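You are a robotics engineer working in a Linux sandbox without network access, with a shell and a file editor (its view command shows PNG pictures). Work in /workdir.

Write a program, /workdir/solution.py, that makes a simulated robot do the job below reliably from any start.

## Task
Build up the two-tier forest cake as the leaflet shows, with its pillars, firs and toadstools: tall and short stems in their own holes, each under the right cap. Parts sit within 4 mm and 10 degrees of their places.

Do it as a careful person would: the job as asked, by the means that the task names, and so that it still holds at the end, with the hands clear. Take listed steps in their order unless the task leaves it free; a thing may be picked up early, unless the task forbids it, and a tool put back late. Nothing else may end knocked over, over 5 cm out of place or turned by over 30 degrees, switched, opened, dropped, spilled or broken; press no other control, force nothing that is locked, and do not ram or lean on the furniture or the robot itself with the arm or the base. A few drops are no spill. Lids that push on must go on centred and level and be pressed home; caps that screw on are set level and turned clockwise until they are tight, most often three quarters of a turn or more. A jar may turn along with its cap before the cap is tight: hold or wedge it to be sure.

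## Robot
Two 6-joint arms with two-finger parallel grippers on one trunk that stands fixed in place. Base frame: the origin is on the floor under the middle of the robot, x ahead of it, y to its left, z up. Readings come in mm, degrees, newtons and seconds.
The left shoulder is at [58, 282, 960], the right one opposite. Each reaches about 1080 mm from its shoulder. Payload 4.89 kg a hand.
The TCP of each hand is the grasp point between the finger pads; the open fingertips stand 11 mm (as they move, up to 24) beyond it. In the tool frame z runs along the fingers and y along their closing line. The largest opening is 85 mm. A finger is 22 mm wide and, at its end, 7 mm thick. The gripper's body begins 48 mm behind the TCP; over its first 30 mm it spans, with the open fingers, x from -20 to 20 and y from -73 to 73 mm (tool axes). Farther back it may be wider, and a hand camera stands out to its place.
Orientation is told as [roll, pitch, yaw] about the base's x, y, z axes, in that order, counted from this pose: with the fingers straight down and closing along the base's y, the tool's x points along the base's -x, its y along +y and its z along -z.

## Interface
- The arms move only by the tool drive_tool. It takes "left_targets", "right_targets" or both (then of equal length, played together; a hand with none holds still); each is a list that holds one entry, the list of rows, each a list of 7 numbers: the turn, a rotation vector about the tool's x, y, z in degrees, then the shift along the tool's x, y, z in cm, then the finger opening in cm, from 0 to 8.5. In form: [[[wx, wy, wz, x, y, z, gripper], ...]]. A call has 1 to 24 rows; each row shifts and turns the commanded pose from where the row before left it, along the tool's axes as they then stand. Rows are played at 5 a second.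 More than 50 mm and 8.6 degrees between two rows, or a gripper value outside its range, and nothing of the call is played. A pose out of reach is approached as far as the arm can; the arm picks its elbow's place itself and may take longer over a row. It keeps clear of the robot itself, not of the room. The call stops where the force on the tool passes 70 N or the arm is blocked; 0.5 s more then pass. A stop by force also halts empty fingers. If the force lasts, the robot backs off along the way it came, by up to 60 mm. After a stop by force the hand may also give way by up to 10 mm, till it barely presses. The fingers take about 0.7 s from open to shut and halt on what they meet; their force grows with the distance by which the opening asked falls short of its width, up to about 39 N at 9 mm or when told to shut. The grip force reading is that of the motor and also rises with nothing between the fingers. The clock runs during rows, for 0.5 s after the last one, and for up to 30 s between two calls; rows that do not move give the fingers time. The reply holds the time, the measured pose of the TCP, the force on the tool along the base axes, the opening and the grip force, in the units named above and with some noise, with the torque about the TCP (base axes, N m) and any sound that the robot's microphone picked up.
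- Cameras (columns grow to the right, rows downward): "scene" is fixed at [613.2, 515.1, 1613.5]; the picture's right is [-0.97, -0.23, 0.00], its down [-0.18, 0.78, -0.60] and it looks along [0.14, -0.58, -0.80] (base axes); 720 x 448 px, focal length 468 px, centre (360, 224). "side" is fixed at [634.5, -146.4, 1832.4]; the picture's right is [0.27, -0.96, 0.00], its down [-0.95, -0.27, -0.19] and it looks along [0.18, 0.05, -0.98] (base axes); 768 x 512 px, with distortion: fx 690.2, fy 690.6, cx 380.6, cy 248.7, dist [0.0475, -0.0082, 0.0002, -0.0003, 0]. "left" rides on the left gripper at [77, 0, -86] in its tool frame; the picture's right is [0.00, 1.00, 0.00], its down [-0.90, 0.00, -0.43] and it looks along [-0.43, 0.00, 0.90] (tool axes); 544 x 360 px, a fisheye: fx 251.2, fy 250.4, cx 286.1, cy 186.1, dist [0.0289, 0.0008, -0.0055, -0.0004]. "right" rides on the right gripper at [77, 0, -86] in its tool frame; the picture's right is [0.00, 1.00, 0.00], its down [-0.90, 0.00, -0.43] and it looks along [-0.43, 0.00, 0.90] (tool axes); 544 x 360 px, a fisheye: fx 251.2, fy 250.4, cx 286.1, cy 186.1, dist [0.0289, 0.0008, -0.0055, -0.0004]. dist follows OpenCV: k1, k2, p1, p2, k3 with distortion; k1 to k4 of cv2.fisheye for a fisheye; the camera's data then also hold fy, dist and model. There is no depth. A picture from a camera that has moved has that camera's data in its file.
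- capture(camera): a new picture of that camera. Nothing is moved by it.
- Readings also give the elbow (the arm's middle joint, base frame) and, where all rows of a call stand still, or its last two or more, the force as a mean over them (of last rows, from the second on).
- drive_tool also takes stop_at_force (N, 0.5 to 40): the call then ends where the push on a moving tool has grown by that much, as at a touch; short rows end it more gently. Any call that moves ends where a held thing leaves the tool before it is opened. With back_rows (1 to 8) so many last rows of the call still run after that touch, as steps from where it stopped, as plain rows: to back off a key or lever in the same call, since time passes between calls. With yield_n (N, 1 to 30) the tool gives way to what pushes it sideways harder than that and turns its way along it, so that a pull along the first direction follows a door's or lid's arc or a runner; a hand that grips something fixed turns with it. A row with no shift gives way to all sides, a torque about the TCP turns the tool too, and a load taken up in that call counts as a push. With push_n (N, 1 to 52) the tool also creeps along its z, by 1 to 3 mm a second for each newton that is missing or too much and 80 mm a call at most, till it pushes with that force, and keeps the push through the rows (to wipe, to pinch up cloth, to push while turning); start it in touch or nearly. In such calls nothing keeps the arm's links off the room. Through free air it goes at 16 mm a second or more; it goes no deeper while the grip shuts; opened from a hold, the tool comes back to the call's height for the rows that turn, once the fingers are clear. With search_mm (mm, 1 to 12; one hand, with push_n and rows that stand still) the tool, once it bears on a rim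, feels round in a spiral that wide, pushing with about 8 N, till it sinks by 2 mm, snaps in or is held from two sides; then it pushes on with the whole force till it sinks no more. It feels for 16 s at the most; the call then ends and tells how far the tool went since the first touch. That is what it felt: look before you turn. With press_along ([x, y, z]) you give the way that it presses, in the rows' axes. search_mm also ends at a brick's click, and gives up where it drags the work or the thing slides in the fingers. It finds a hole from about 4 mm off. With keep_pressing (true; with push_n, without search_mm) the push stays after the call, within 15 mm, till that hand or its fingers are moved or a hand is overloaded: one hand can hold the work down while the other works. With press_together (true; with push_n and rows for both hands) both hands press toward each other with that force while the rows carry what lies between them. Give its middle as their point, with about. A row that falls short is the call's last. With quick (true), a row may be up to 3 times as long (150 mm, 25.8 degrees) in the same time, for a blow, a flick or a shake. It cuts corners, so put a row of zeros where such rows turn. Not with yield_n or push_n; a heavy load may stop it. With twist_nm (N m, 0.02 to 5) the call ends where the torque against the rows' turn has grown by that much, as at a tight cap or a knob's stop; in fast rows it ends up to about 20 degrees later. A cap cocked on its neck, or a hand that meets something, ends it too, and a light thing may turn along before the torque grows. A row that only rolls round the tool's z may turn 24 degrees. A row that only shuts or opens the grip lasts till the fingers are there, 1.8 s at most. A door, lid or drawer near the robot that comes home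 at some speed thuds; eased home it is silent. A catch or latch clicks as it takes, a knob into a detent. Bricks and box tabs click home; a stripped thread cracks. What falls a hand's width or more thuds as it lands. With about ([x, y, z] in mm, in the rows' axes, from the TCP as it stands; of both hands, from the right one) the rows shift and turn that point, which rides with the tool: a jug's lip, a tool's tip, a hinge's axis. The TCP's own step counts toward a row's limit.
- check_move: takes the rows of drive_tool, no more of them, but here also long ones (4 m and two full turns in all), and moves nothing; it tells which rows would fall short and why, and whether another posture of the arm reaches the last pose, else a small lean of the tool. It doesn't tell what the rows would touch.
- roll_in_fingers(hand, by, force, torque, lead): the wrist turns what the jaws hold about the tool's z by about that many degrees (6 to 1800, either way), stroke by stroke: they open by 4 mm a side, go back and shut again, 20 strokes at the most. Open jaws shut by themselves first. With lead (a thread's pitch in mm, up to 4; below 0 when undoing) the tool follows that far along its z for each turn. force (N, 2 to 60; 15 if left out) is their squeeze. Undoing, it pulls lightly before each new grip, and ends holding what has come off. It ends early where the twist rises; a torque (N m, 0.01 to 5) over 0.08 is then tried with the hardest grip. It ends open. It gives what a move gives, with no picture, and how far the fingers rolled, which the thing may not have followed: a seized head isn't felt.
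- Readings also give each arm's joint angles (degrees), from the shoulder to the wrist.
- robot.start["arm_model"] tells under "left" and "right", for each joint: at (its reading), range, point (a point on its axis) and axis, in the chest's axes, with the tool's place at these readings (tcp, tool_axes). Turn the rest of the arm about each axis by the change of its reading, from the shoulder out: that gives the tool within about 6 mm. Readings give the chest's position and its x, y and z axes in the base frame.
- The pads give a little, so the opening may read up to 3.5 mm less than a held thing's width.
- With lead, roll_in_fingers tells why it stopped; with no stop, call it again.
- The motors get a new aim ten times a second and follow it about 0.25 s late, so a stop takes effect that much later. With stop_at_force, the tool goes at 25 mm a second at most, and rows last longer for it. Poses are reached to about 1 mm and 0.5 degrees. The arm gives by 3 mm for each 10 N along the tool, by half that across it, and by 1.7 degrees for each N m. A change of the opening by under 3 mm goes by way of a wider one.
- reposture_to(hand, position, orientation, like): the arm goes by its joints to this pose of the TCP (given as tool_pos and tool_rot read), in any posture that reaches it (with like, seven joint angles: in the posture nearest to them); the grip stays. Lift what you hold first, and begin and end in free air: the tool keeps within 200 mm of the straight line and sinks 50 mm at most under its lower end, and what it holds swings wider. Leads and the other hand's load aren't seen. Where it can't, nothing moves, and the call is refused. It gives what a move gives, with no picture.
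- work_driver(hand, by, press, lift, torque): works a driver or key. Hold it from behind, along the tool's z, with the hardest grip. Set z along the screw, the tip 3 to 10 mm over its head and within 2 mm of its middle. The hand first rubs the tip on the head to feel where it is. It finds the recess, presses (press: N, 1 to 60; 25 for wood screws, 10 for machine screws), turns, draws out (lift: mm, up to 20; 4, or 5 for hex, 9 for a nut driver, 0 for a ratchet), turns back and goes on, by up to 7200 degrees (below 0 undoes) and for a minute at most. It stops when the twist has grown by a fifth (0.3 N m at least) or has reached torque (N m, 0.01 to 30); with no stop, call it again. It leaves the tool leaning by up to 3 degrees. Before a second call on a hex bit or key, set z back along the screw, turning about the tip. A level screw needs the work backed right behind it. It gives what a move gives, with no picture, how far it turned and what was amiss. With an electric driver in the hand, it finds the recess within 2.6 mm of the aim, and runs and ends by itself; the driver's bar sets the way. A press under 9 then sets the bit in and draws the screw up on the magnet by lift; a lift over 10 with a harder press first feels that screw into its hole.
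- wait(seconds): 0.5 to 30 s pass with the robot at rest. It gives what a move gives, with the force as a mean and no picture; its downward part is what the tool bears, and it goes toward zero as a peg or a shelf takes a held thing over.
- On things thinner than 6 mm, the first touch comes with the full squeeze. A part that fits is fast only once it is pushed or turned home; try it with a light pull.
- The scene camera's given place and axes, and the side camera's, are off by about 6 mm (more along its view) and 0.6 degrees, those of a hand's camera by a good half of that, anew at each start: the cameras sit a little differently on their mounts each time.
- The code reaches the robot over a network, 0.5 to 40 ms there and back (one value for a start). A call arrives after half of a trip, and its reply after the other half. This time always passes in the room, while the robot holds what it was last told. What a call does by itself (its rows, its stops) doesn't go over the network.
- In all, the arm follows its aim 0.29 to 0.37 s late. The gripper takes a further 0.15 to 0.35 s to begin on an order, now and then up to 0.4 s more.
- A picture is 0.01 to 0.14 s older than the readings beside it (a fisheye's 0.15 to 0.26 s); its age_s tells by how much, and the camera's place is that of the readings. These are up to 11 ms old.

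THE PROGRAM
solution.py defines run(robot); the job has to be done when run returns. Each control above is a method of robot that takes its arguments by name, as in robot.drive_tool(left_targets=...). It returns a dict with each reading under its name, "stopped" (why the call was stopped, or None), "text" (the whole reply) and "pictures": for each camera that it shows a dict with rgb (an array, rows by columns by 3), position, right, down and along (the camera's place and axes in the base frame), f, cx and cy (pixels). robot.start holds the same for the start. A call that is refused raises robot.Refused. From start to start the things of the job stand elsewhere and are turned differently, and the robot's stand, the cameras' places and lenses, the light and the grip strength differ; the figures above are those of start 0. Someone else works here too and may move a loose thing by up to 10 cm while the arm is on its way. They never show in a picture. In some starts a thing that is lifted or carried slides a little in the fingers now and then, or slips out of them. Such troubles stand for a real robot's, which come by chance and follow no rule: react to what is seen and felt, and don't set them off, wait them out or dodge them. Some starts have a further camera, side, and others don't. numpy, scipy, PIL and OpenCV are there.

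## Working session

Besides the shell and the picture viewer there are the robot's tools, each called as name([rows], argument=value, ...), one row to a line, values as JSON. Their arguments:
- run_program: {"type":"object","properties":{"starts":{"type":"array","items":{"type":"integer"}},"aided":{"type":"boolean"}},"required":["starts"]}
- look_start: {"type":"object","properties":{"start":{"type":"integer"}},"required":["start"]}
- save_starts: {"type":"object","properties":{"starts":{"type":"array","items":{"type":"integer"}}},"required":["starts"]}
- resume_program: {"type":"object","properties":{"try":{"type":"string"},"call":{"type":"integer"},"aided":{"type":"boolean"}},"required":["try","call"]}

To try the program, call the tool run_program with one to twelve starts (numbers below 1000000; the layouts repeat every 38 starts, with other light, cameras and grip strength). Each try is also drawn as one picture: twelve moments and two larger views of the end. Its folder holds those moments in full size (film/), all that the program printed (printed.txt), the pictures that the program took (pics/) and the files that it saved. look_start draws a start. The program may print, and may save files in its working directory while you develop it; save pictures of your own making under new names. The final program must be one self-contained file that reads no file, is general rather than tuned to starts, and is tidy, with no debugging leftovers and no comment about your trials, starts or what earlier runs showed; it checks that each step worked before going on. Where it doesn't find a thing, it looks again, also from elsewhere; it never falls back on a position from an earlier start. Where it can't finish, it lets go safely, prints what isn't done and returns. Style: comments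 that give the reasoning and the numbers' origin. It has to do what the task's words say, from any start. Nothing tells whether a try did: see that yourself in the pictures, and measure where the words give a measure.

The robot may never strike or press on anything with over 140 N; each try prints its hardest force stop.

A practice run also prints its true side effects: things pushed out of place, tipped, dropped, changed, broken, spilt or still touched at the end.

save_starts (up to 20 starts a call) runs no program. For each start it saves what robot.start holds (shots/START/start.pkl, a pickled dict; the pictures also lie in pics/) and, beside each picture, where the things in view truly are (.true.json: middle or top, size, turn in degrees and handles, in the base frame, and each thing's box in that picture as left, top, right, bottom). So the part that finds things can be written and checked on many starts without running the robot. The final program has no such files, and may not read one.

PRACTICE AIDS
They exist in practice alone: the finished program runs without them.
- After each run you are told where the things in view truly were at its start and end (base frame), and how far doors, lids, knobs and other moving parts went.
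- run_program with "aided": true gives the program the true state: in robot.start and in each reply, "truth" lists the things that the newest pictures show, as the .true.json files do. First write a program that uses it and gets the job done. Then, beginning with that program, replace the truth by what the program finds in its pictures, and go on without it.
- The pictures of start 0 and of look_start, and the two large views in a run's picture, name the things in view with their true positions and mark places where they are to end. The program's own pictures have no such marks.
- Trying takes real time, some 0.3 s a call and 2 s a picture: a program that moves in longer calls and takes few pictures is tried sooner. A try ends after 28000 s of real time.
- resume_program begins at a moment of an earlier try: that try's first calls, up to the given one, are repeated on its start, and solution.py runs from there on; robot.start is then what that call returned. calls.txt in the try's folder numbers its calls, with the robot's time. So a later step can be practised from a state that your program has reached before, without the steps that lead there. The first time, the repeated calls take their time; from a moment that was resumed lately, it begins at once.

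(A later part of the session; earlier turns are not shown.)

```bash
cd /workdir && cat src/p7_job.py
```

```text
# ---------------------------------------------------------------------------------------------
# Looking over the table
# ---------------------------------------------------------------------------------------------
# Where the survey looks on each side of the cake: ahead and aside of its middle, and from which
# azimuth and elevation.  Every spot of the table is then seen from at least three directions.
SURVEY = ((-130, 230, 180, 65), (60, 230, 60, 70), (-130, 400, 135, 60), (60, 400, 90, 60), (-30, 300, -100, 55))
ROUND_CAKE = ((100, 90, 40, 70), (-150, 90, 160, 55))       # further looks, for a part that has fallen


class Surveyor(Rig):
    """Keeps the bench up to date with what the hand cameras show."""

    def spot(self, ahead, aside, z):
        return np.array([[self.bench.cake[0] + ahead, self.bench.cake[1] + aside, z]])

    def look_at(self, points, azimuth, elevation, distance=260.0):
        """A picture of a place: from an empty hand, and from the one on that side of the cake, if it can."""
        side = 1 if points[0, 1] + 100 * heading(azimuth)[1] > self.bench.cake[1] else -1
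        arms = sorted(self.arms, key=lambda arm: (bool(arm.held), arm.sign != side))
        return self.observe(arms, points, looking_from(azimuth, elevation), distance)

    def overview(self):
        """Finds the cake in a picture from each hand; if need be, the hands move on outward."""
        for ahead, aside in ((700.0, 190.0), (620.0, 420.0), (780.0, 300.0)):
            views = []
            for arm in self.arms:
                self.travel(arm, np.array([ahead, arm.sign * aside - 90.0, 1060.0]), tool_axes(0, 0, 0))
                views.append(self.shoot(arm))
                views[-1].retint(table_tint(views[-1]))
            middle = find_cake(views)
            if middle is not None:
                return middle
        raise Trouble("the cake is nowhere in sight")

    def survey(self):
        """Finds the cake, calibrates the hand cameras on its holes, and finds the trays and the parts."""
        bench = self.bench
        bench.cake = np.append(self.overview(), 0.0)
        close, wide = [], []
        for arm in self.arms:
            for azimuth, elevation in ((180, 89), (180, 50), (90, 50), (20, 62)):
                cost = looking_from(arm.sign * azimuth, elevation)
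                close.append((arm, self.observe([arm], self.spot(0, 0, CAKE_TOP + 1), cost, 215.0)))
            for ahead, aside, azimuth, elevation in SURVEY:
                cost = looking_from(arm.sign * azimuth, elevation)
                wide.append((arm, self.observe([arm], self.spot(ahead, arm.sign * aside, TABLE + 30), cost, 260.0)))
        pose, score = match_holes([view for _, view in close[:2] + close[4:6]], CAKE_HOLES, bench.cake,
                                  16, np.arange(0.0, 360, 2))
        if score < 0.35:
            raise Trouble("the cake's holes are not where its board is")
        bench.cake, misfit = calibrate(pose, close)
        if misfit > 0.8:
            raise Trouble("the pictures of the cake's holes do not agree")
        for arm in self.arms:
            own = [view for owner, view in close + wide if owner is arm]
            arm.tint = board_tint(own, bench)
            for view in own:
                view.remount(arm.mount)
                view.retint(arm.tint)
        views = [view for _, view in close + wide]
        self.take_stock(views)
        bench.table = find_table(views, bench)

    def take_stock(self, views, around=None):
        """Brings the bench up to date with pictures: what is no longer there is struck off, and what is
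        missing is looked for round a point, or else round its tray and then all over the table."""
        bench = self.bench
        self.locate_cake(views)
        for kind in TRAYS:
            tray = bench.trays.get(kind)
            if tray:
                tray = fit(tray, facing(views, tray.middle, 6), bench, leeway(2, 0, 0, 1))
            if not tray or tray.sight > 1.5:
                tray = tray if tray and tray.score > 0.3 else find_tray(kind, views, bench)
                bench.trays.update({kind: tray} if tray else {})
        for seat in SEATS[::-1]:    # what bears another part is in its place as long as that is
            if seat in bench.built and not any(seat in above.bases for above in bench.built):
                self.review(bench.built[seat], views)
        for part in list(bench.loose):
            self.review(part, views)
        if around is not None:
            find_parts(STOCK, views, bench, around, (200, 200))
        else:
            for kind, kinds, half in (("rack", RACK_KINDS, (220, 220)), ("slate", SLATE_KINDS, (360, 220))):
                if kind in bench.trays:
                    find_parts(kinds, views, bench, bench.trays[kind].pose, half)
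            find_parts(STOCK, views, bench, bench.cake, (280, 520))
        bench.surveyed = sum(bench.missing().values()) <= sum(bool(arm.held) for arm in self.arms)

    def review(self, part, views):
        """Fits a part anew if the views show enough of its place, and strikes it off if it is not there."""
        views = [view for view in facing(views, part.middle, 6) if norm(view.eye - part.middle) < 340]
        if Match(part, views, self.bench, [part]).sight > 1.2:
            self.bench.remove(part)
            found = confirm(part, views, self.bench, known=True)
            if found:
                self.bench.add(found)
            else:
                self.bench.last_seen = part.middle

    def locate_cake(self, views):
        """Follows the cake, which slides easily, by its open holes.  Returns how many were seen."""
        bench = self.bench
        pose, count = relocate(bench.cake, bench.open_holes(), views, bench)
        bench.move_cake(pose)
        return count

    def check_cake(self):
        """Looks whether the cake is still where it was; seen from above, its outline then scores 0.4 or more."""
        bench, view = self.bench, self.look_at(self.spot(0, 0, CAKE_TOP), 180, 70)
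        cake = fit(Part("cake", [*bench.cake[:2], TABLE]), [view], bench, leeway(1.0, 0.3, 0.1))
        if cake.score < 0.35 or norm(cake.foot[:2] - bench.cake[:2]) > 4:
            self.regain_cake(110.0)

    def regain_cake(self, search):
        """Finds the cake after a shift of up to search mm, by its open holes and the bores of its pillars."""
        bench = self.bench
        bench.surveyed = False
        views = [self.look_at(self.spot(0, 0, CAKE_TOP), azimuth, 75, 260.0) for azimuth in (100, 180, 260)]
        holes = bench.open_holes() + [(seat.foot + OUTLINE["pillar"][-1, 0] * UP, SMALL_HOLE)
                                      for seat in PILLARS if seat in bench.built]
        pose, score = match_holes(views, holes, bench.cake, search, bench.cake[2] + np.arange(-40.0, 40.1, 0.5))
        if score < 0.3:
            raise Trouble("the cake's holes are not found again")
        bench.move_cake(pose)
        self.take_stock(views, bench.cake)

    def search(self):
        """Looks for missing parts: round the place where one was last seen, then all over the table,
        and each time from other directions."""
        self.bench.surveyed = False
        for shift in (0, 60, 200):
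            if self.bench.last_seen is not None:
                place = np.append(self.bench.last_seen[:2], self.bench.floor(self.bench.last_seen[None])[0] + 15)
                self.take_stock([self.look_at(place[None], shift + azimuth, 60, 230.0) for azimuth in (60, 180, 300)], place)
            if self.bench.missing():
                self.take_stock([self.look_at(self.spot(ahead, side * aside, TABLE + 30), side * (azimuth + shift), elevation)
                                 for side in (1, -1) for ahead, aside, azimuth, elevation in SURVEY + ROUND_CAKE])
            if not self.bench.missing():
                return
        raise Stuck("cannot find " + ", ".join(self.bench.missing()))

    def inspect(self):
        """Looks at the cake from all round; a part that does not sit right counts as loose again."""
        views = [self.look_at(self.spot(*(50 * heading(azimuth))[:2], CAKE_TOP + 10), azimuth, 40, 215.0)
                 for azimuth in (70, 150, 210, 290)]
        self.take_stock(views, self.bench.cake)

    def places_of_rest(self, part):
        """Poses in which a part can be left for a while: in holes of the rack that are seen to be open
        and of its size, and on bare table beside the trays and in front of the cake."""
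        bench, kind, places = self.bench, part.kind, []
        others = np.vstack([other.rings().reshape(-1, 3) for other in bench.parts([part])])
        for tray in bench.trays.values():
            try:
                view = self.look_at(tray.middle[None], 180, 80)
            except Trouble:     # the other tray may do
                continue
            if tray.kind == "rack" and kind in RACK_KINDS:
                seen = sight_holes(view, tray.pose, [(mouth, hole_radius(kind)) for mouth in RACK_MOUTHS], 4.0)[1]
                places += [Part(kind, mouth - rack_depth(kind) * UP) for mouth in seen]
            beside = [(x, y, TABLE) * np.append(np.add(tray.half, 55), 1) for x in (-1, 0, 1) for y in (-1, 0, 1) if x or y]
            in_front = self.spot(0, 0, TABLE) + (BOARD_RADIUS + 55) * heading(np.sign(tray.pose[1] - bench.cake[1]) * 145)
            for spot in np.vstack([on_table(tray.pose, beside), in_front]):
                if kind in RACK_KINDS:
                    poses = [lying(kind, spot, way, bench) for way in heading(np.arange(0.0, 360, 90))]
                else:
                    poses = [Part(kind, spot)]
                for pose in poses:
                    around = pose.rings()[:, :, None] + 12 * heading(np.arange(0, 360, 90))
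                    under = around.reshape(-1, 3) * [1, 1, 0] + TABLE * UP
                    if (np.all(bench.floor(under) == TABLE) and bench.within_table(under, 25.0)
                            and cKDTree(others[:, :2]).query(under[:, :2])[0].min() > 15
                            and np.percentile(colour_map([view], "cream", under), 5) > 0.15):
                        places.append(pose)
        return places


# ---------------------------------------------------------------------------------------------
# Handling one part
# ---------------------------------------------------------------------------------------------
TOUCH = 4.0         # N; well over the force readings' noise, and too little to shift the cake
PUSH = 9.0          # N, to get a part past the chamfer of its hole
HOVER = 14.0        # a part waits so far over its hole while it is measured; it may have slid a little
STANDOFF = 70.0     # from so far a hand comes to take a part from the other, and so far it backs off
# A peg's tip is 2.6 mm thinner than its hole on each side.  The pads centre a part along their closing
# line, so the offsets across that line come first.
OFFSETS_TO_TRY = ((0, 0), (2.5, 0), (-2.5, 0), (0, 2.2), (0, -2.2), (4.5, 0), (-4.5, 0),
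                  (2.5, 2.5), (-2.5, -2.5), (2.5, -2.5), (-2.5, 2.5))


class Handler(Surveyor):
    """Takes parts and puts them down."""

    def recheck(self, part, views):
        """Fits a loose part anew; unless it stands, also end for end, as its two ends look much alike."""
        guesses = [part]
        if part.lean > 45 and part.kind in RACK_KINDS:
            guesses.append(lying(part.kind, part.middle, unit(-part.axis * [1, 1, 0]), self.bench))
        self.bench.remove(part)
        self.bench.last_seen = part.middle
        found = list(filter(None, (confirm(guess, views, self.bench, known=True) for guess in guesses)))
        part = max(found, key=lambda part: part.score) if found else None
        if not part or Match(part, views[-1:], self.bench).score < 0.15:
            raise Trouble(f"a {guesses[0].kind} is no longer where it was")
        self.bench.add(part)
        return part

    def grasp(self, part, plan):
        """Shuts the fingers on a part where it is.  The last look comes just before they go down."""
        bench, arm, grip = self.bench, plan.arm, plan.grip
        p, R = poses_for(grip.held, as_gripped(part, grip), np.array(plan.azimuth))
        later = unit(p + R @ CAMERA + 60 * UP - part.middle)

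        def cost(outward):
            """The part's flank, from a direction well apart from that of the last look."""
            return (abs(angle_between(outward, later) - 55) + 40 * dot(outward, part.axis) ** 2
                    + 30 * np.maximum(0.6 - outward[:, 2], 0))

        views = [self.observe([arm, self.other(arm)], part.at(np.array([0.6, 0.8, 1.0]) * part.length), cost, 180.0, [part])]
        arm.set_grip(grip.opening)
        relief = bench.relief()
        self.travel(arm, p + UP * relief.lift(*arm.cloud(p, R)), R, relief, descend=False)
        views.append(self.shoot(arm))
        seen = self.recheck(part, views)
        part, relief = as_gripped(seen, grip), bench.relief([] if grip.skew else [seen])

        # The azimuth that keeps the hand turned as it is, or one close by.
        offsets = np.arange(-15.0, 16.0, 5.0)
        costs, p, R = rate_poses(arm, grip, part, bearing(np.array(across(part.axis)) @ R[:, 1]) + offsets, bench, relief, 3.0)
        k = np.argmin(costs + abs(offsets) / 10)
        p, R = p[k], R[k]
        if np.isinf(costs[k]) or angle_between(R[:, 2], arm.R[:, 2]) > 25:
            raise Trouble(f"the {part.kind} lies otherwise than it seemed, and needs another grip")
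        bench.remove(seen)
        above = np.append(p[:2], arm.p[2])
        arm.settle(above, R, 0.8, 2)
        if arm.move(p, R, stop_at_force=TOUCH) and arm.p[2] > p[2] + 2.5:
            arm.move(above, R)
            raise Trouble(f"the fingers met something on their way to the {part.kind}")
        arm.settle(p, R)
        arm.set_grip(0.0)
        width = arm.opening
        if not grip.width - 4.5 < width < 2 * part.outline[:, 1].clip(0, grip.width / 2 + 3).max() + 2:
            arm.set_grip(max(grip.opening, width + PLAY))
            arm.move(above, R)
            raise Trouble(f"the fingers shut to {width:.1f} mm on a {part.kind}")
        arm.origin, arm.taken = part, (arm.p, arm.R)
        arm.hold(part)
        # The pads centre the part, and line a long one up between them.
        held, height = arm.held, (grip.held.at(grip.height) - arm.held.foot) @ arm.held.axis
        axis = held.axis if part.kind in CAPS else unit(held.axis * [1, 0, 1])
        arm.held = Part(part.kind, held.at(height) * [1, 0, 1] - height * axis, axis)

    def pick(self, part, plan):
        """Takes a part, and draws it out of any hole that it stands in."""
        arm = plan.arm
        self.grasp(part, plan)
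        arm.move(arm.p + UP * max(self.bench.depth(part) + 8, 8), step=10.0)
        self.check_hold(arm)

    def push(self, part):
        """Pushes a part into the open, if there is a way.  It may roll or turn, so it is then looked for anew."""
< truncated lines 264-384 >
...oal, relief):
        """The best of them, and of equals the nearest."""
        costs, p, R = self.poses_over(arm, goal, relief)
        if np.isinf(costs.min()):
            raise Trouble(f"there is no room for the hand at the {goal.kind}'s place")
        k = np.argmin(costs + 0.01 * abs(arm.joints(p, R)[0] - arm.joints(arm.p, arm.R)[0]).max(axis=1))
        return p[k], R[k]

    def hover(self, arm, goal, depth):
        """Brings the held part over its goal."""
        relief = self.bench.relief()
        p, R = self.pose_over(arm, goal, relief)
        self.travel(arm, p + (depth + HOVER) * UP, R, relief)

    @staticmethod
    def aligned(arm, goal):
        """The tool pose nearest to the present one in which the held part is at its goal."""
        R = swing(arm.R @ arm.held.axis, goal.axis) @ arm.R
        if isinstance(goal, Tier):
            R = turn(UP * wrap(bearing(goal.spoke) - bearing(R @ arm.held.spoke), 90)) @ R
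        return goal.foot - R @ arm.held.foot, R

    def lower(self, arm, goal, depth, offset):
        """Lowers the held part by touch, offset mm across and along the closing line.  Returns whether it
        has gone in; if not, it is lifted off the rim again."""
        def short_of():
            return (arm.load().foot - goal.foot)[2]

        p, R = self.aligned(arm, goal)
        closing = unit(R[:, 1] * [1, 1, 0])
        p = p + offset[0] * np.cross(closing, UP) + offset[1] * closing
        arm.settle(np.append(p[:2], arm.p[2]), R, 1.5, 1)
        arm.settle(p + (depth + 3) * UP, R, 0.35)
        # At each stop the hand gives way to where the chamfer guides the part, and goes on from there.
        for force in (TOUCH, PUSH, PUSH):
            before = short_of()
            arm.move(arm.p - (before + 3.5) * UP, step=10.0, stop_at_force=force)
            if short_of() < 2.0 or (force == PUSH and short_of() > before - 1.0):
                break
        self.check_hold(arm)
        if short_of() < np.clip(depth - 4.0, 4.0, 15.0):      # past the chamfers
            return True
        arm.move(arm.p + (depth + 3 - short_of()) * UP, step=15.0)
        return False

    def put(self, arm, aim, depth):
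        """Puts the held part depth mm into a hole, or onto a pin.  aim gives the goal, corrected by any
        pictures that it is handed.  After a miss it is measured from elsewhere, and more offsets are tried."""
        goal, shun, misses, swung = aim(), None, 0, False
        elevation = 0 if goal.kind == "tier" else 15 if goal.kind in CAPS else 30       # low enough to see under it
        if isinstance(goal, Tier):
            self.gauge_pegs(arm)
        for _ in range(6):
            if misses != 1 or swung:    # a first miss may come of a wrong measure, so nothing is planned on that
                self.hover(arm, goal, depth)
            watch = functools.partial(self.watch, arm, goal.at(np.array([depth + 1.0])), elevation)
            views = watch(shun)
            self.gauge(arm, views, watch)
            goal = aim(views)
            swung = angle_between(arm.load().axis, goal.axis) > 7
            if swung:   # it is straightened, and looked at again
                continue
            if any(self.lower(arm, goal, depth, offset) for offset in OFFSETS_TO_TRY[:1 + 2 * misses]):
                self.let_go(arm, goal)
                return
            arm.move(arm.p + (HOVER - 3) * UP)
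            shun, misses = unit(views[0].eye - goal.foot), misses + 1
        raise Trouble(f"the {goal.kind} does not go into its place")

    def release(self, arm):
        """Opens, and rises clear of the part."""
        part, arm.held = arm.load(), None
        self.bench.last_seen = part.middle
        arm.set_grip(arm.opening + PLAY - 1)
        tip = (arm.p + fingertip(arm.opening) * arm.R[:, 2])[2] - PAD_HALF * abs(arm.R[2, 0])
        arm.move(arm.p + UP * max(part.rings()[..., 2].max() + 12 - tip, 20.0), step=15.0)

    def let_go(self, arm, goal):
        """Releases a part, and looks at how it has been left."""
        self.release(arm)
        part = confirm(goal, [self.shoot(hand) for hand in self.arms], self.bench, known=True)
        if not part:
            raise Trouble(f"the {goal.kind} is not seen where it was put")
        self.bench.add(part)

    def set_down(self, arm, p, R):
        """Goes down to a tool pose, or a little beyond it, till the held part bears on something."""
        self.travel(arm, p + HOVER * UP, R, descend=False)
        arm.move(p - 4 * UP, R, stop_at_force=TOUCH)
        self.check_hold(arm)

    def put_down(self, arm, place):
        """Leaves the held part at a place of rest; a hole is measured anew in the pictures."""
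        depth = self.bench.depth(place)

        def aim(views=()):
            hole = ((place.foot[2] + depth) * UP, hole_radius(place.kind))
            return Part(place.kind, [*relocate(place.foot * [1, 1, 0], [hole], views, self.bench)[0][:2], place.foot[2]])

        if depth > 5:
            self.put(arm, aim, depth)
        else:
            self.set_down(arm, *self.pose_over(arm, place, self.bench.relief()))
            self.let_go(arm, place)

    def empty(self, arm):
        """Gets a part out of the fingers after a trouble.  It goes where the hand has most room: rather
        in a hole than lying, and last of all balanced on its peg, from where it may topple anywhere.  If
        that fails too, it is lowered by touch where it came from."""
        def cost(place):
            balanced = place.kind in RACK_KINDS and place.lean < 20 and self.bench.depth(place) < 5
            return self.poses_over(arm, place, relief)[0].min() + place.lean / 5 + 50 * balanced

        try:
            arm.follow([], rest=2)      # time for fingers that have lost it to shut
            self.check_hold(arm)
            places, relief = [arm.origin] + self.places_of_rest(arm.held), self.bench.relief()
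            self.put_down(arm, min(places, key=cost))
        except Trouble as trouble:
            print("Trouble:", trouble)
            if arm.held:
                self.set_down(arm, *arm.taken)
                self.release(arm)


# ---------------------------------------------------------------------------------------------
# The job
# ---------------------------------------------------------------------------------------------
AWKWARD = 30.0      # easy plans cost about 10; from this cost on, handling a part twice may be safer
DRAW = 40.0         # how far the cake may be drawn nearer; the task lets things end 50 mm from their place


class Builder(Handler):
    """Builds the kit up in the leaflet's order."""

    def __init__(self, robot):
        super().__init__(robot)
        self.drawn = False      # whether the cake has been drawn nearer
        self.dead_ends = 0      # how often in a row no grip was found
        self.inspected = None   # how many parts were built in at the last inspection

    def goal(self, seat, views=()):
        """Where a seat's part has to go; pictures, if given, first correct what it goes into or onto."""
        bench, bases = self.bench, seat.bases
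        if views and not self.locate_cake(views) and not bases:
            if fit(Part("cake", [*bench.cake[:2], TABLE]), views, bench, leeway(0.5, 0.3, 0.1)).score < 0.1:
                raise Trouble("the cake is not seen in its place")
        for base in bases if views else []:
            bench.built[base] = fit(bench.built[base], views, bench, leeway(1.0, 0.3, 0.7))
            if bench.built[base].score < 0.12 and bench.built[base].sight > 0.5:
                self.bench.last_seen = bench.built.pop(base).middle
                raise Trouble(f"the {base.kind} is not seen in its place")
        tops = np.array([bench.built[base].at(bench.built[base].length) for base in bases])
        if seat is TIER:
            pose = fit_pose(bench.cake, np.array([[*base.mouth[:2], seat.mouth[2]] for base in PILLARS]), tops)[0]
            return Tier(on_table(pose, seat.foot), UP, heading(pose[2]))
        return Part(seat.kind, [*tops[0, :2], seat.foot[2]] if bases else on_table(bench.cake, seat.foot))

    def choose(self, seats):
        """The part for the first of some seats, and its plan.  Like parts are shared out among like
        seats at the least cost in all."""
        alike = [seat for seat in seats if seat.kind == seats[0].kind]
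        parts = [part for part in self.bench.loose if part.kind == seats[0].kind]
        plans = [plan_grips(self.arms, part, [self.goal(seat) for seat in alike], self.bench) for part in parts]
        order = min(itertools.permutations(range(len(parts)), len(alike)),
                    key=lambda order: sum(min(plans[n][k].cost, 500) * (1 + 0.01 * (k == 0)) for k, n in enumerate(order)))
        return parts[order[0]], plans[order[0]][0]

    def draw_nearer(self):
        """Draws the cake toward the robot by a pillar, along a way that is free."""
        bench, self.drawn = self.bench, True
        for way in heading(np.array([180.0, 160.0, 200.0, 140.0, 220.0])):
            middle = np.append(bench.cake[:2], 0) + DRAW * way
            rim = middle + (BOARD_RADIUS + 4) * heading(bearing(way) + np.arange(-90.0, 91, 3))
            if (np.any(bench.floor(rim) > TABLE)
                    or any(norm((part.rings() - middle)[..., :2]).min() < BOARD_RADIUS + 6 for part in bench.loose)):
                continue
            # The farther a pillar stands from the line of the pull, the more the cake turns.
            for seat in sorted(PILLARS, key=lambda seat: norm(np.cross(way, (bench.built[seat].foot - middle) * [1, 1, 0]))):
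                pillar = bench.built[seat]
                plan = plan_grips(self.arms, pillar, [pillar], bench)[0]
                if plan.arm:
                    self.grasp(pillar, plan)
                    start = plan.arm.p
                    plan.arm.move(start + DRAW * way, step=4.0, stop_at_force=25.0)
                    bench.built[seat] = plan.arm.origin
                    bench.move_cake(bench.cake + (plan.arm.p - start) * [1, 1, 0])
                    self.release(plan.arm)
                    self.regain_cake(12.0)
                    return
        raise Stuck("a place on the cake is out of reach")

    def plan_detour(self, part, goal, direct):
        """The place of rest by way of which a part best gets to its goal, and the plan to take it there;
        or None and the direct plan.  Costs add up as squares: one awkward grip is worse than two fair ones.
        A skew grip leaves the part's pose in doubt, so it only serves to lay it down elsewhere."""
        bench, best, limit = self.bench, (None, direct), min(direct.cost - 2, 120.0)
        places = self.places_of_rest(part)
        for skew in (False, True):
            if skew:
                places = [place for place in places if place.lean > 45 and part.lean > 45 and limit > 2 * AWKWARD]
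            firsts = plan_grips(self.arms, part, places, bench, limit, skew)
            bench.remove(part)
            for place, first in sorted(zip(places, firsts), key=lambda pair: pair[1].cost):
                cost = first.cost + norm(place.foot - part.foot) / 100
                if cost < limit:
                    second = plan_grips(self.arms, place, [goal], bench, np.sqrt(limit ** 2 - cost ** 2))[0]
                    if second.arm:
                        best, limit = (place, first), np.hypot(cost, second.cost) - 1
            bench.add(part)
        return best

    def advance(self, seats):
        """Builds in the next part, or brings that a step nearer."""
        seat, goal = seats[0], self.goal(seats[0])
        part, plan = self.choose(seats)
        if seat in FIRS and not plan.arm and not self.drawn and not plan_grips(self.arms, goal, [goal], self.bench)[0].arm:
            self.draw_nearer()
            return
        place = None
        if part.upturned:
            plan = plan_grips(self.arms, part, [part], self.bench)[0]
        elif plan.cost > AWKWARD:
            place, plan = self.plan_detour(part, goal, plan)
        if not plan.arm:
            self.dead_ends += 1
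            if self.dead_ends > 1:      # at first it is only looked for anew, as it may lie otherwise than it seemed
                self.push(part)
            self.bench.remove(part)
            self.bench.last_seen = part.middle
            raise (Stuck if self.dead_ends > 6 else Trouble)("no grip has room for a " + seat.kind)
        plan.arm.setbacks[plan.grip.style] += 1     # unless all goes well
        self.pick(part, plan)
        arm = self.hand_over(plan.arm) if part.upturned else plan.arm
        if place:
            self.put_down(arm, place)
        else:
            self.bench.tried[seat] += 1
            self.put(arm, functools.partial(self.goal, seat), seat.depth)
        plan.arm.setbacks[plan.grip.style] = self.dead_ends = 0

    def recover(self):
        """Gets back to a known state: at the start, and after a trouble."""
        if any(arm.tint is None for arm in self.arms):
            self.survey()
        else:
            self.check_cake()
        for arm in self.arms:
            if arm.held:
                self.empty(arm)

    def build(self):
        """Works step by step.  The cake is inspected before the tier covers it, and at the end."""
        bench, troubled, troubles = self.bench, True, 0
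        for _ in range(4 * len(SEATS)):
            try:
                if troubled:
                    self.recover()
                troubled = False
                if bench.missing():
                    self.search()
                seats = next(filter(None, ([seat for seat in step if seat not in bench.built] for step in STEPS)), [])
                if seats in ([TIER], []) and self.inspected != len(bench.built):
                    self.inspect()
                    self.inspected = len(bench.built)
                elif seats:
                    self.inspected = None
                    self.advance(seats)
                else:
                    return
            except Trouble as trouble:
                print("Trouble:", trouble)
                troubled, troubles = True, troubles + 1
                if troubles == 15:
                    break
        raise Stuck("too many tries have come to nothing")

    def withdraw(self):
        """Lets go of anything that is still held, and takes the hands clear."""
        for arm in sorted(self.arms, key=lambda arm: not arm.held):
            try:
                if arm.held:
                    self.empty(arm)
                self.park(arm)
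            except Trouble as trouble:
                print("Trouble:", trouble)


def run(robot):
    builder = Builder(robot)
    try:
        builder.build()
    except Stuck as reason:
        print("Stopped:", reason)
    builder.withdraw()
    left = [seat.kind for seat in SEATS if seat not in builder.bench.built]
    print("Not built in: " + ", ".join(left) if left else "The cake is built.")
```

```bash
cd /workdir && cat dev/build.sh dev/rec.py dev/x_flip.py; cat dev/brief.sh dev/log.sh; tail -30 runs/028_start278/calls.txt 2>/dev/null || ls runs | tail -20
```

```text
#!/bin/bash
# build.sh [extra files...] : concatenates the source parts
cd /workdir
python3 - "$@" <<'P'
import sys,glob
parts=[open(f).read().strip('\n') for f in sorted(glob.glob('src/p[0-9]*.py'))+sys.argv[1:]]
open('solution.py','w').write('\n\n\n'.join(parts)+'\n')
P
python3 -c "import ast;ast.parse(open('solution.py').read())" && wc -l solution.py

# ---- development only -------------------------------------------------------------------------
import pickle as _pickle, traceback as _tb, time as _time
np.set_printoptions(precision=1,suppress=True,linewidth=200)
class Recorder:
    def __init__(s,robot):
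        s._r=robot;s.start=robot.start;s.Refused=robot.Refused;s.log=[];s.clock=0
        _pickle.dump(robot.start,open('start.pk','wb'))
    def __getattr__(s,name):
        f=getattr(s._r,name)
        def call(**kw):
            r=f(**kw)
            q=dict(r);q['pictures']={c:{k:v for k,v in p.items() if k!='rgb'} for c,p in r.get('pictures',{}).items()}
            if name=='capture' and _B[0]: q['state']=_snap(_B[0])
            s.log.append((name,kw,q));s.clock=r.get('clock',s.clock)
            if r.get('stopped') and 'stop_at_force' not in kw or 'search_mm' in kw or 'sound' in r['text'].lower(): say('  !',[l[:110] for l in r['text'].split('\n') if not l.startswith(('left_','right_','chest','clock','truth','left joints','right joints'))][:3])
            return r
        return call
_R=[None];_B=[None]
def _pt(p): return p and (p.kind,p.foot,p.axis,getattr(p,'spoke',None),p.score)
def _snap(b):
    B=b.bench
    return dict(table=B.table,cake=B.cake,trays={k:t.pose for k,t in B.trays.items()},loose=[_pt(p) for p in B.loose],built={SEATS.index(s):_pt(p) for s,p in B.built.items()},
        tried=[SEATS.index(s) for s in B.tried.elements()],arms=[(a.mount,a.tint,_pt(a.held),a.grip) for a in b.arms])
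def say(*a): print(f'[{len(_R[0].log):4d} {_R[0].clock:5.0f}]',*a)
def _wrap(cls,name,before=None,after=None):
    f=getattr(cls,name)
    def g(self,*a,**k):
        c=before(self,*a,**k) if before else None
        r=f(self,*a,**k)
        if after: after(self,r,c,*a,**k)
        return r
    setattr(cls,name,g)
def _d(p): return f'{p.kind} {p.foot.round().astype(int)} lean {p.lean:.0f} sc {p.score:.2f}'
def _g(g): q=g.held.at(g.height);return f"tilt {np.degrees(np.arctan2(g.held.axis[0],-g.held.axis[2])):.0f}@{g.height:.0f} ({q[0]:.0f},{fingertip(g.width)-q[2]:.0f})"+(f" SKEW {g.skew} open {g.opening:.0f}" if g.skew else "")
_wrap(Builder,'take_stock',None,lambda s,r,c,*a,**k:say('stock cake',s.bench.cake,'built',len(s.bench.built),'loose',len(s.bench.loose),'missing',dict(s.bench.missing()),*[(p.kind,round(float(p.score),2)) for p in s.bench.parts() if 0<p.score<.3]))
_wrap(Builder,'survey',None,lambda s,r,c:say('table',s.bench.table.ravel()))
_wrap(Builder,'grasp',lambda s,p,pl:say('PICK',_d(p),pl.arm.side[0],_g(pl.grip),f'cost {pl.cost:.0f}'),lambda s,r,c,p,pl:say(f'  got d {pl.arm.origin.middle-p.middle} sc {pl.arm.origin.score:.2f} open {pl.arm.opening}'))
_wrap(Builder,'gauge',lambda s,arm,v,*a:arm.held,lambda s,r,c,arm,v,*a:say('  gauge'+' TWICE'*(len(v)>2)+f' d {arm.held.foot-c.foot} ang {angle_between(arm.held.axis,c.axis):.1f} sc {v[0].load.score:.2f} sight {v[0].load.sight:.1f} eye {(v[0].eye-v[0].load.foot).round().astype(int)}'))
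_wrap(Builder,'locate_cake',lambda s,v:s.bench.cake,lambda s,r,c,v:say(f'  cake d {s.bench.cake-c} holes {r}') if norm(s.bench.cake-c)>1.2 else None)
_wrap(Builder,'lower',None,lambda s,r,c,arm,goal,depth,o:say(f'  lower {"in" if r else "MISS"} {o} short {(arm.load().foot-goal.foot)[2]:.1f} off {(arm.load().foot-goal.foot)[:2]}'))
_wrap(Builder,'let_go',None,lambda s,r,c,arm,goal:say('  left',*[(f'd {p.middle-goal.middle} lean {p.lean:.1f} sc {p.score:.2f}','LOOSE'*(p in s.bench.loose)) for p in s.bench.parts() if p.kind==goal.kind and norm(p.middle-goal.middle)<25][0]))
for _n in ('put_down','plan_detour','empty','draw_nearer','regain_cake','search','inspect'): _wrap(Builder,_n,lambda s,*a,_n=_n:say(_n.upper()))
_wrap(Builder,'__init__',None,lambda s,r,c,robot:_B.__setitem__(0,s))
_run=run
def run(robot):
    r=_R[0]=Recorder(robot)
    try: _run(r)
    except Exception: _tb.print_exc(file=__import__('sys').stdout)
    finally:
        _pickle.dump(r.log,open('log.pk','wb'));print('calls',len(r.log),'pics',sum(n=='capture' for n,_,_ in r.log),'cpu',round(_time.process_time()),'MB',__import__('resource').getrusage(0).ru_maxrss//1024);print('\n'*2500)

# ---- experiment: lay three caps on their domes, then let the program right them -------------------
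def _invert(s,giver):
    taker,kind=s.other(giver),giver.held.kind;width=2*giver.held.outline[:,1].max()
    held,offered=Part(kind,(fingertip(width)-15)*UP,UP),Part(kind,s.free_air(0.)+60*UP,-unit(heading(-110*giver.sign)+.36*UP))
    (p,R),(m,ax)=poses_for(giver.held,offered,AZIMUTHS),poses_for(held,offered,AZIMUTHS+90)
    k=np.argmax(np.minimum(giver.joints(p,R)[1],taker.joints(m,ax)[1]))
    s.travel(giver,p[k],R[k]);taker.set_grip(width+PLAY);s.travel(taker,m[k]-STANDOFF*ax[k,:,2],ax[k])
    s.gauge(giver,[s.shoot(taker),s.shoot(giver)]);p,R=poses_for(held,giver.load(),AZIMUTHS[k]+90)
    taker.settle(p-30*R[:,2],R);say('meet',taker.move(p,R,stop_at_force=TOUCH));taker.set_grip(0.);say('width',taker.opening,taker.force)
    taker.hold(giver.load());giver.held=None;giver.set_grip(width+PLAY);giver.move(giver.p-STANDOFF*giver.R[:,2]);s.visitor=giver
    return taker
_wrap(Builder,'hand_over',lambda s,g:say('HAND_OVER'),lambda s,r,c,g:say('  taken',r.opening,r.held.foot,r.held.axis,r.force))
def _run(robot):
    b=Builder(robot);b.survey();B=b.bench
    if B.missing(): b.search()
    for kind,lean in (('yellow',100),('brown',75),('yellow',80)):
      try:
        part=[p for p in B.loose if p.kind==kind and p.lean<5][0];plan=plan_grips(b.arms,part,[part],B)[0]
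        places=b.places_of_rest(part)
        b.pick(part,plan);arm=plan.arm
        relief=B.relief();C=[]
        for pl in places:
            for way in heading(np.arange(0,360,30)):
                g=toppled(kind,pl.foot,turn(lean*way)@UP);p,R=poses_for(arm.held,g,AZIMUTHS)
                lift=relief.lift(*arm.cloud(p,R));p=p+lift[:,None]*UP
                c=np.where(arm.joints(p,R)[1]>12,lift,1e4)+100*abs(R[:,2,1])-min(pl.foot[0],720);k=c.argmin();C.append((c[k],p[k],R[k],lift[k]))
        c,p,R,lift=min(C,key=lambda t:t[0])
        b.travel(arm,p,R);part=arm.load();b.release(arm)
        say('dropped',kind,part.foot,round(lift))
        b.search()
        say('found',[_d(p) for p in B.loose if p.kind==kind])
      except (Trouble,Stuck) as t: say('Trouble',t);b.recover()
    try: b.build()
    except Stuck as t: say('Stopped',t)
    b.withdraw();say('left',[s.kind for s in SEATS if s not in B.built])
#!/bin/bash
# brief.sh 018 : the unusual lines of each run of a batch
for d in /workdir/runs/$1_*; do [ -f $d/printed.txt ] || continue; echo "== ${d##*start} L$(( ${d##*start} % 38 )) $(grep -v '^$' $d/printed.txt | tail -2 | tr '\n' ' ')"
grep -E "TWICE|Trouble|MISS|LOOSE|SEARCH|DETOUR|PUT_DOWN|EMPTY|DRAW|REGAIN|Stopped|Traceback|Error| ! |cost [3-9][0-9]|stock.*\('" $d/printed.txt | cut -c1-${2:-130} | head -${3:-14}; done
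#!/bin/bash
# short log: only what is unusual
grep -v '^$' /workdir/runs/$1/printed.txt | awk '
/PICK/{pick=$0;shown=0;next}
/  got |  gauge |  lower |  left /{buf=buf "\n" $0; if($0~/  left /&&$0!~/LOOSE/){n=split(buf,a,"\n"); if(n>5||full){print pick buf} buf="";pick=""} ; next}
{if(pick!=""||buf!=""){print pick buf;pick="";buf=""} print}' full=$2 | sed 's/  */ /g' | cut -c1-${3:-150}
381 588.7 s drive_tool
382 588.7 s capture
383 592.9 s drive_tool
384 593.7 s drive_tool
385 593.7 s capture
386 597.9 s drive_tool
387 601.3 s drive_tool
388 603.1 s drive_tool
389 603.1 s capture
390 607.6 s drive_tool
391 608.5 s drive_tool
392 608.5 s capture
393 612.4 s drive_tool
394 616.1 s drive_tool
395 616.9 s drive_tool
396 616.9 s capture
397 619.9 s drive_tool
398 620.8 s drive_tool
399 620.8 s capture
400 625.0 s drive_tool
401 625.8 s drive_tool
402 625.8 s capture
403 630.3 s drive_tool
404 631.1 s drive_tool
405 631.1 s capture
406 635.3 s drive_tool
407 637.8 s drive_tool
408 638.7 s drive_tool
409 638.7 s capture
410 643.0 s drive_tool
```

```bash
cd /workdir && grep -v '^$' runs/028_start278/printed.txt; sed -n 255,300p runs/028_start278/calls.txt | tr '\n' ';'; echo; sed -n 264,385p src/p7_job.py
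```

```text
Trouble: there is no room for the hand at the short's place
Trouble: the short is not seen where it was put
Trouble: no grip has room for a short
Trouble: no grip has room for a short
Stopped: no grip has room for a short
Not built in: short, tall, tall, brown, yellow, brown, red, yellow, fir, fir, fir, fir, tier, red
255 389.8 s drive_tool;256 395.8 s drive_tool;257 397.5 s drive_tool;258 397.5 s capture;259 402.9 s drive_tool;260 405.4 s drive_tool;261 406.3 s drive_tool;262 406.3 s capture;263 409.0 s drive_tool;264 410.1 s drive_tool;265 413.1 s drive_tool;266 415.7 s drive_tool;267 417.5 s drive_tool;268 419.0 s drive_tool;269 419.8 s drive_tool;270 419.8 s capture;271 420.7 s drive_tool;272 420.7 s capture;273 422.1 s drive_tool;274 424.0 s drive_tool;275 424.8 s drive_tool;276 424.8 s capture;277 429.4 s drive_tool;278 430.2 s drive_tool;279 430.2 s capture;280 433.4 s drive_tool;281 434.2 s drive_tool;282 434.2 s capture;283 441.4 s drive_tool;284 446.7 s drive_tool;285 447.6 s drive_tool;286 448.4 s drive_tool;287 448.4 s capture;288 449.9 s drive_tool;289 452.6 s drive_tool;290 453.4 s drive_tool;291 453.4 s capture;292 454.4 s drive_tool;293 455.4 s drive_tool;294 457.8 s drive_tool;295 458.7 s drive_tool;296 459.5 s drive_tool;297 460.4 s drive_tool;298 461.2 s drive_tool;299 463.0 s drive_tool;300 463.9 s drive_tool;
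        bench = self.bench
        plan = plan_push(self.arms, part, bench) if bench.depth(part) < 5 or part.lean > 45 else None
        if plan:
            arm, p, R, shift = plan
            arm.set_grip(0.0)
            relief = bench.relief()
            self.travel(arm, p + UP * relief.lift(*arm.cloud(p, R)), R, relief, descend=False)
            arm.settle(np.append(p[:2], arm.p[2]), R, 0.8, 2)
            if not arm.move(p, R, stop_at_force=TOUCH):
                arm.move(p + shift, R, step=10.0, stop_at_force=TOUCH)
            arm.move(arm.p + 35 * UP, step=15.0)

    def check_hold(self, arm):
        if arm.held and arm.opening < 4.0:
            kind, self.bench.last_seen, arm.held = arm.held.kind, arm.p, None
            raise Trouble(f"the {kind} has slipped out of the fingers")

    def watch(self, arm, below, elevation, shun=None):
        """Pictures of a held part and of a point below it: from the other hand, which looks along the
        closing line, since the part slides across that, if it can get there; and from the holding hand."""
        def cost(outward):
            level = unit(outward * [1, 1, 0])
            aside = np.degrees(np.arccos(abs(level @ arm.R[:, 1]).clip(0, 1)))
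            repeat = 0 if shun is None else np.maximum(60 - angle_between(outward, shun), 0)
            return abs(90 - angle_between(outward, UP) - elevation) + 0.4 * abs(aside - 20) + repeat

        points = np.vstack([arm.load().at(np.array([-1.0, 4.0, 9.0])), below])
        try:
            views = [self.observe([self.other(arm)], points, cost, 175.0)]
        except Trouble:
            views = []
            self.park(self.other(arm))
        views.append(self.shoot(arm))
        self.check_hold(arm)
        return views

    def seat_in_fingers(self, arm, views):
        """The held part as the pictures show it, or None.  The fingers centre it along their closing line;
        across that it may have slid, and it may have swung about the line.  The less the pictures show of
        it, the better a changed pose has to fit; a cap's dome looks nearly the same at any swing."""
        x, y, z = arm.R.T
        expected, pivot = arm.load(), arm.p + (fingertip(arm.opening) - 7) * z
        firm = 3.0 if expected.kind in CAPS else 1.0
        spin = [2.0 * expected.axis] if isinstance(expected, Tier) else []
        ways = freedoms([2.5 * x, 2.5 * z, 0.3 * y], [5 * y / firm, np.cross(y, expected.axis), *spin])
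        best = (0.17, None)
        for angle, slide in itertools.product((0, -12, 12, -25, 25, -40, 40), (0, -6, 6, 13, -13)):
            swung = expected.moved(turn(angle * y), pivot - turn(angle * y) @ pivot - slide * expected.axis)
            part = fit(swung, views, self.bench, ways)
            change = 0.0015 * firm * angle_between(part.axis, expected.axis) + 0.004 * norm(part.middle - expected.middle)
            best = max(best, (part.score - change / max(part.sight, 0.3) ** 2, part), key=lambda pair: pair[0])
        return best[1]

    def gauge(self, arm, views, look_again=None):
        """Measures how the part sits in the fingers.  Their own edges can pass for the part's, so a marked
        change is believed only with a further picture from elsewhere."""
        part, expected = self.seat_in_fingers(arm, views), arm.load()
        if look_again and (not part or angle_between(part.axis, expected.axis) > 6 or norm(part.foot - expected.foot) > 4.5):
            views += look_again(unit(views[0].eye - expected.foot))[:-1]
            part = self.seat_in_fingers(arm, views)
        if not part:
            raise Trouble(f"the {expected.kind} cannot be made out in the fingers")
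        arm.hold(part)
        for view in views:
            view.load = part

    def free_air(self, aside):
        """A place in front of the cake and above it, which both hands reach from any side."""
        return np.array([self.bench.cake[0] - 190, aside, 1000.0])

    def gauge_pegs(self, arm):
        """Shows the tier's underside to the other hand."""
        R = turn(UP * wrap(180 - bearing(-arm.R[:, 2]))) @ arm.R if arm.R[2, 2] > -0.99 else arm.R
        self.travel(arm, self.free_air(arm.sign * 40) - R @ arm.held.foot, R)
        views = self.watch(arm, np.zeros((0, 3)), -30)
        body = fit(self.seat_in_fingers(arm, views) or arm.load(), views, self.bench, leeway(2, 3, 4))
        guesses = [Tier(body.foot, body.axis, heading(angle)) for angle in np.arange(0.0, 90, 4)]
        arm.hold(max(guesses, key=lambda tier: Match(tier, views[:1], self.bench).scatter(leeway(0.5, 0.5, 0.3, 2), 0.8)[1]))
        self.gauge(arm, views)

    def hand_over(self, giver):
        """Rights an upturned cap: the other hand takes it from the side of its dome, with its fingers
        crosswise to the giver's.  Returns that hand."""
        taker, kind = self.other(giver), giver.held.kind
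        width = 2 * giver.held.outline[:, 1].max()
        # The hands face each other on a slant of 20 degrees each way; square on, both wrists would flip over.
        offered = Part(kind, self.free_air(0.0) + 60 * UP, unit(heading(-110 * giver.sign) + 0.36 * UP))
        held = Part(kind, fingertip(width) * UP, -UP)
        (p, R), (meeting, axes) = poses_for(giver.held, offered, AZIMUTHS), poses_for(held, offered, AZIMUTHS + 90)
        k = np.argmax(np.minimum(giver.joints(p, R)[1], taker.joints(meeting, axes)[1]))
        self.travel(giver, p[k], R[k])
        taker.set_grip(width + PLAY)
        self.travel(taker, meeting[k] - STANDOFF * axes[k, :, 2], axes[k])
        self.gauge(giver, [self.shoot(taker), self.shoot(giver)])
        p, R = poses_for(held, giver.load(), AZIMUTHS[k] + 90)
        taker.settle(p - 30 * R[:, 2], R)
        if not taker.move(p, R, stop_at_force=TOUCH):
            taker.set_grip(0.0)
        done = abs(taker.opening - width) < 4.5
        if done:
            taker.hold(giver.load())
            taker.origin = sitting(kind, giver.origin.middle, self.bench)
            taker.taken = poses_for(taker.held, taker.origin, np.array(0.0))
        self.visitor = giver if done else taker
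        self.visitor.held = None
        self.visitor.set_grip(width + PLAY)
        self.visitor.move(self.visitor.p - STANDOFF * self.visitor.R[:, 2])
        if not done:
            raise Trouble(f"the other hand did not get hold of the {kind}")
        return taker

    def poses_over(self, arm, goal, relief):
        """The tool poses in which the held part is at its goal, with their costs.  If the part has slid
        up, the fingertips end on the surface and it drops the last of the way."""
        azimuths = np.arange(0.0, 360, 7.5)
        if isinstance(goal, Tier):
            R = poses_for(arm.held, goal, np.array(0.0))[1]
            azimuths = bearing(goal.spoke) - bearing(R @ arm.held.spoke) + np.arange(0.0, 360, 90)
        return rate_poses(arm, Grip(0.0, arm.held, arm.opening, arm.opening + PLAY), goal, azimuths, self.bench, relief, DROP + 2)

    def pose_over(self, arm, goal, relief):
        """The best of them, and of equals the nearest."""
```

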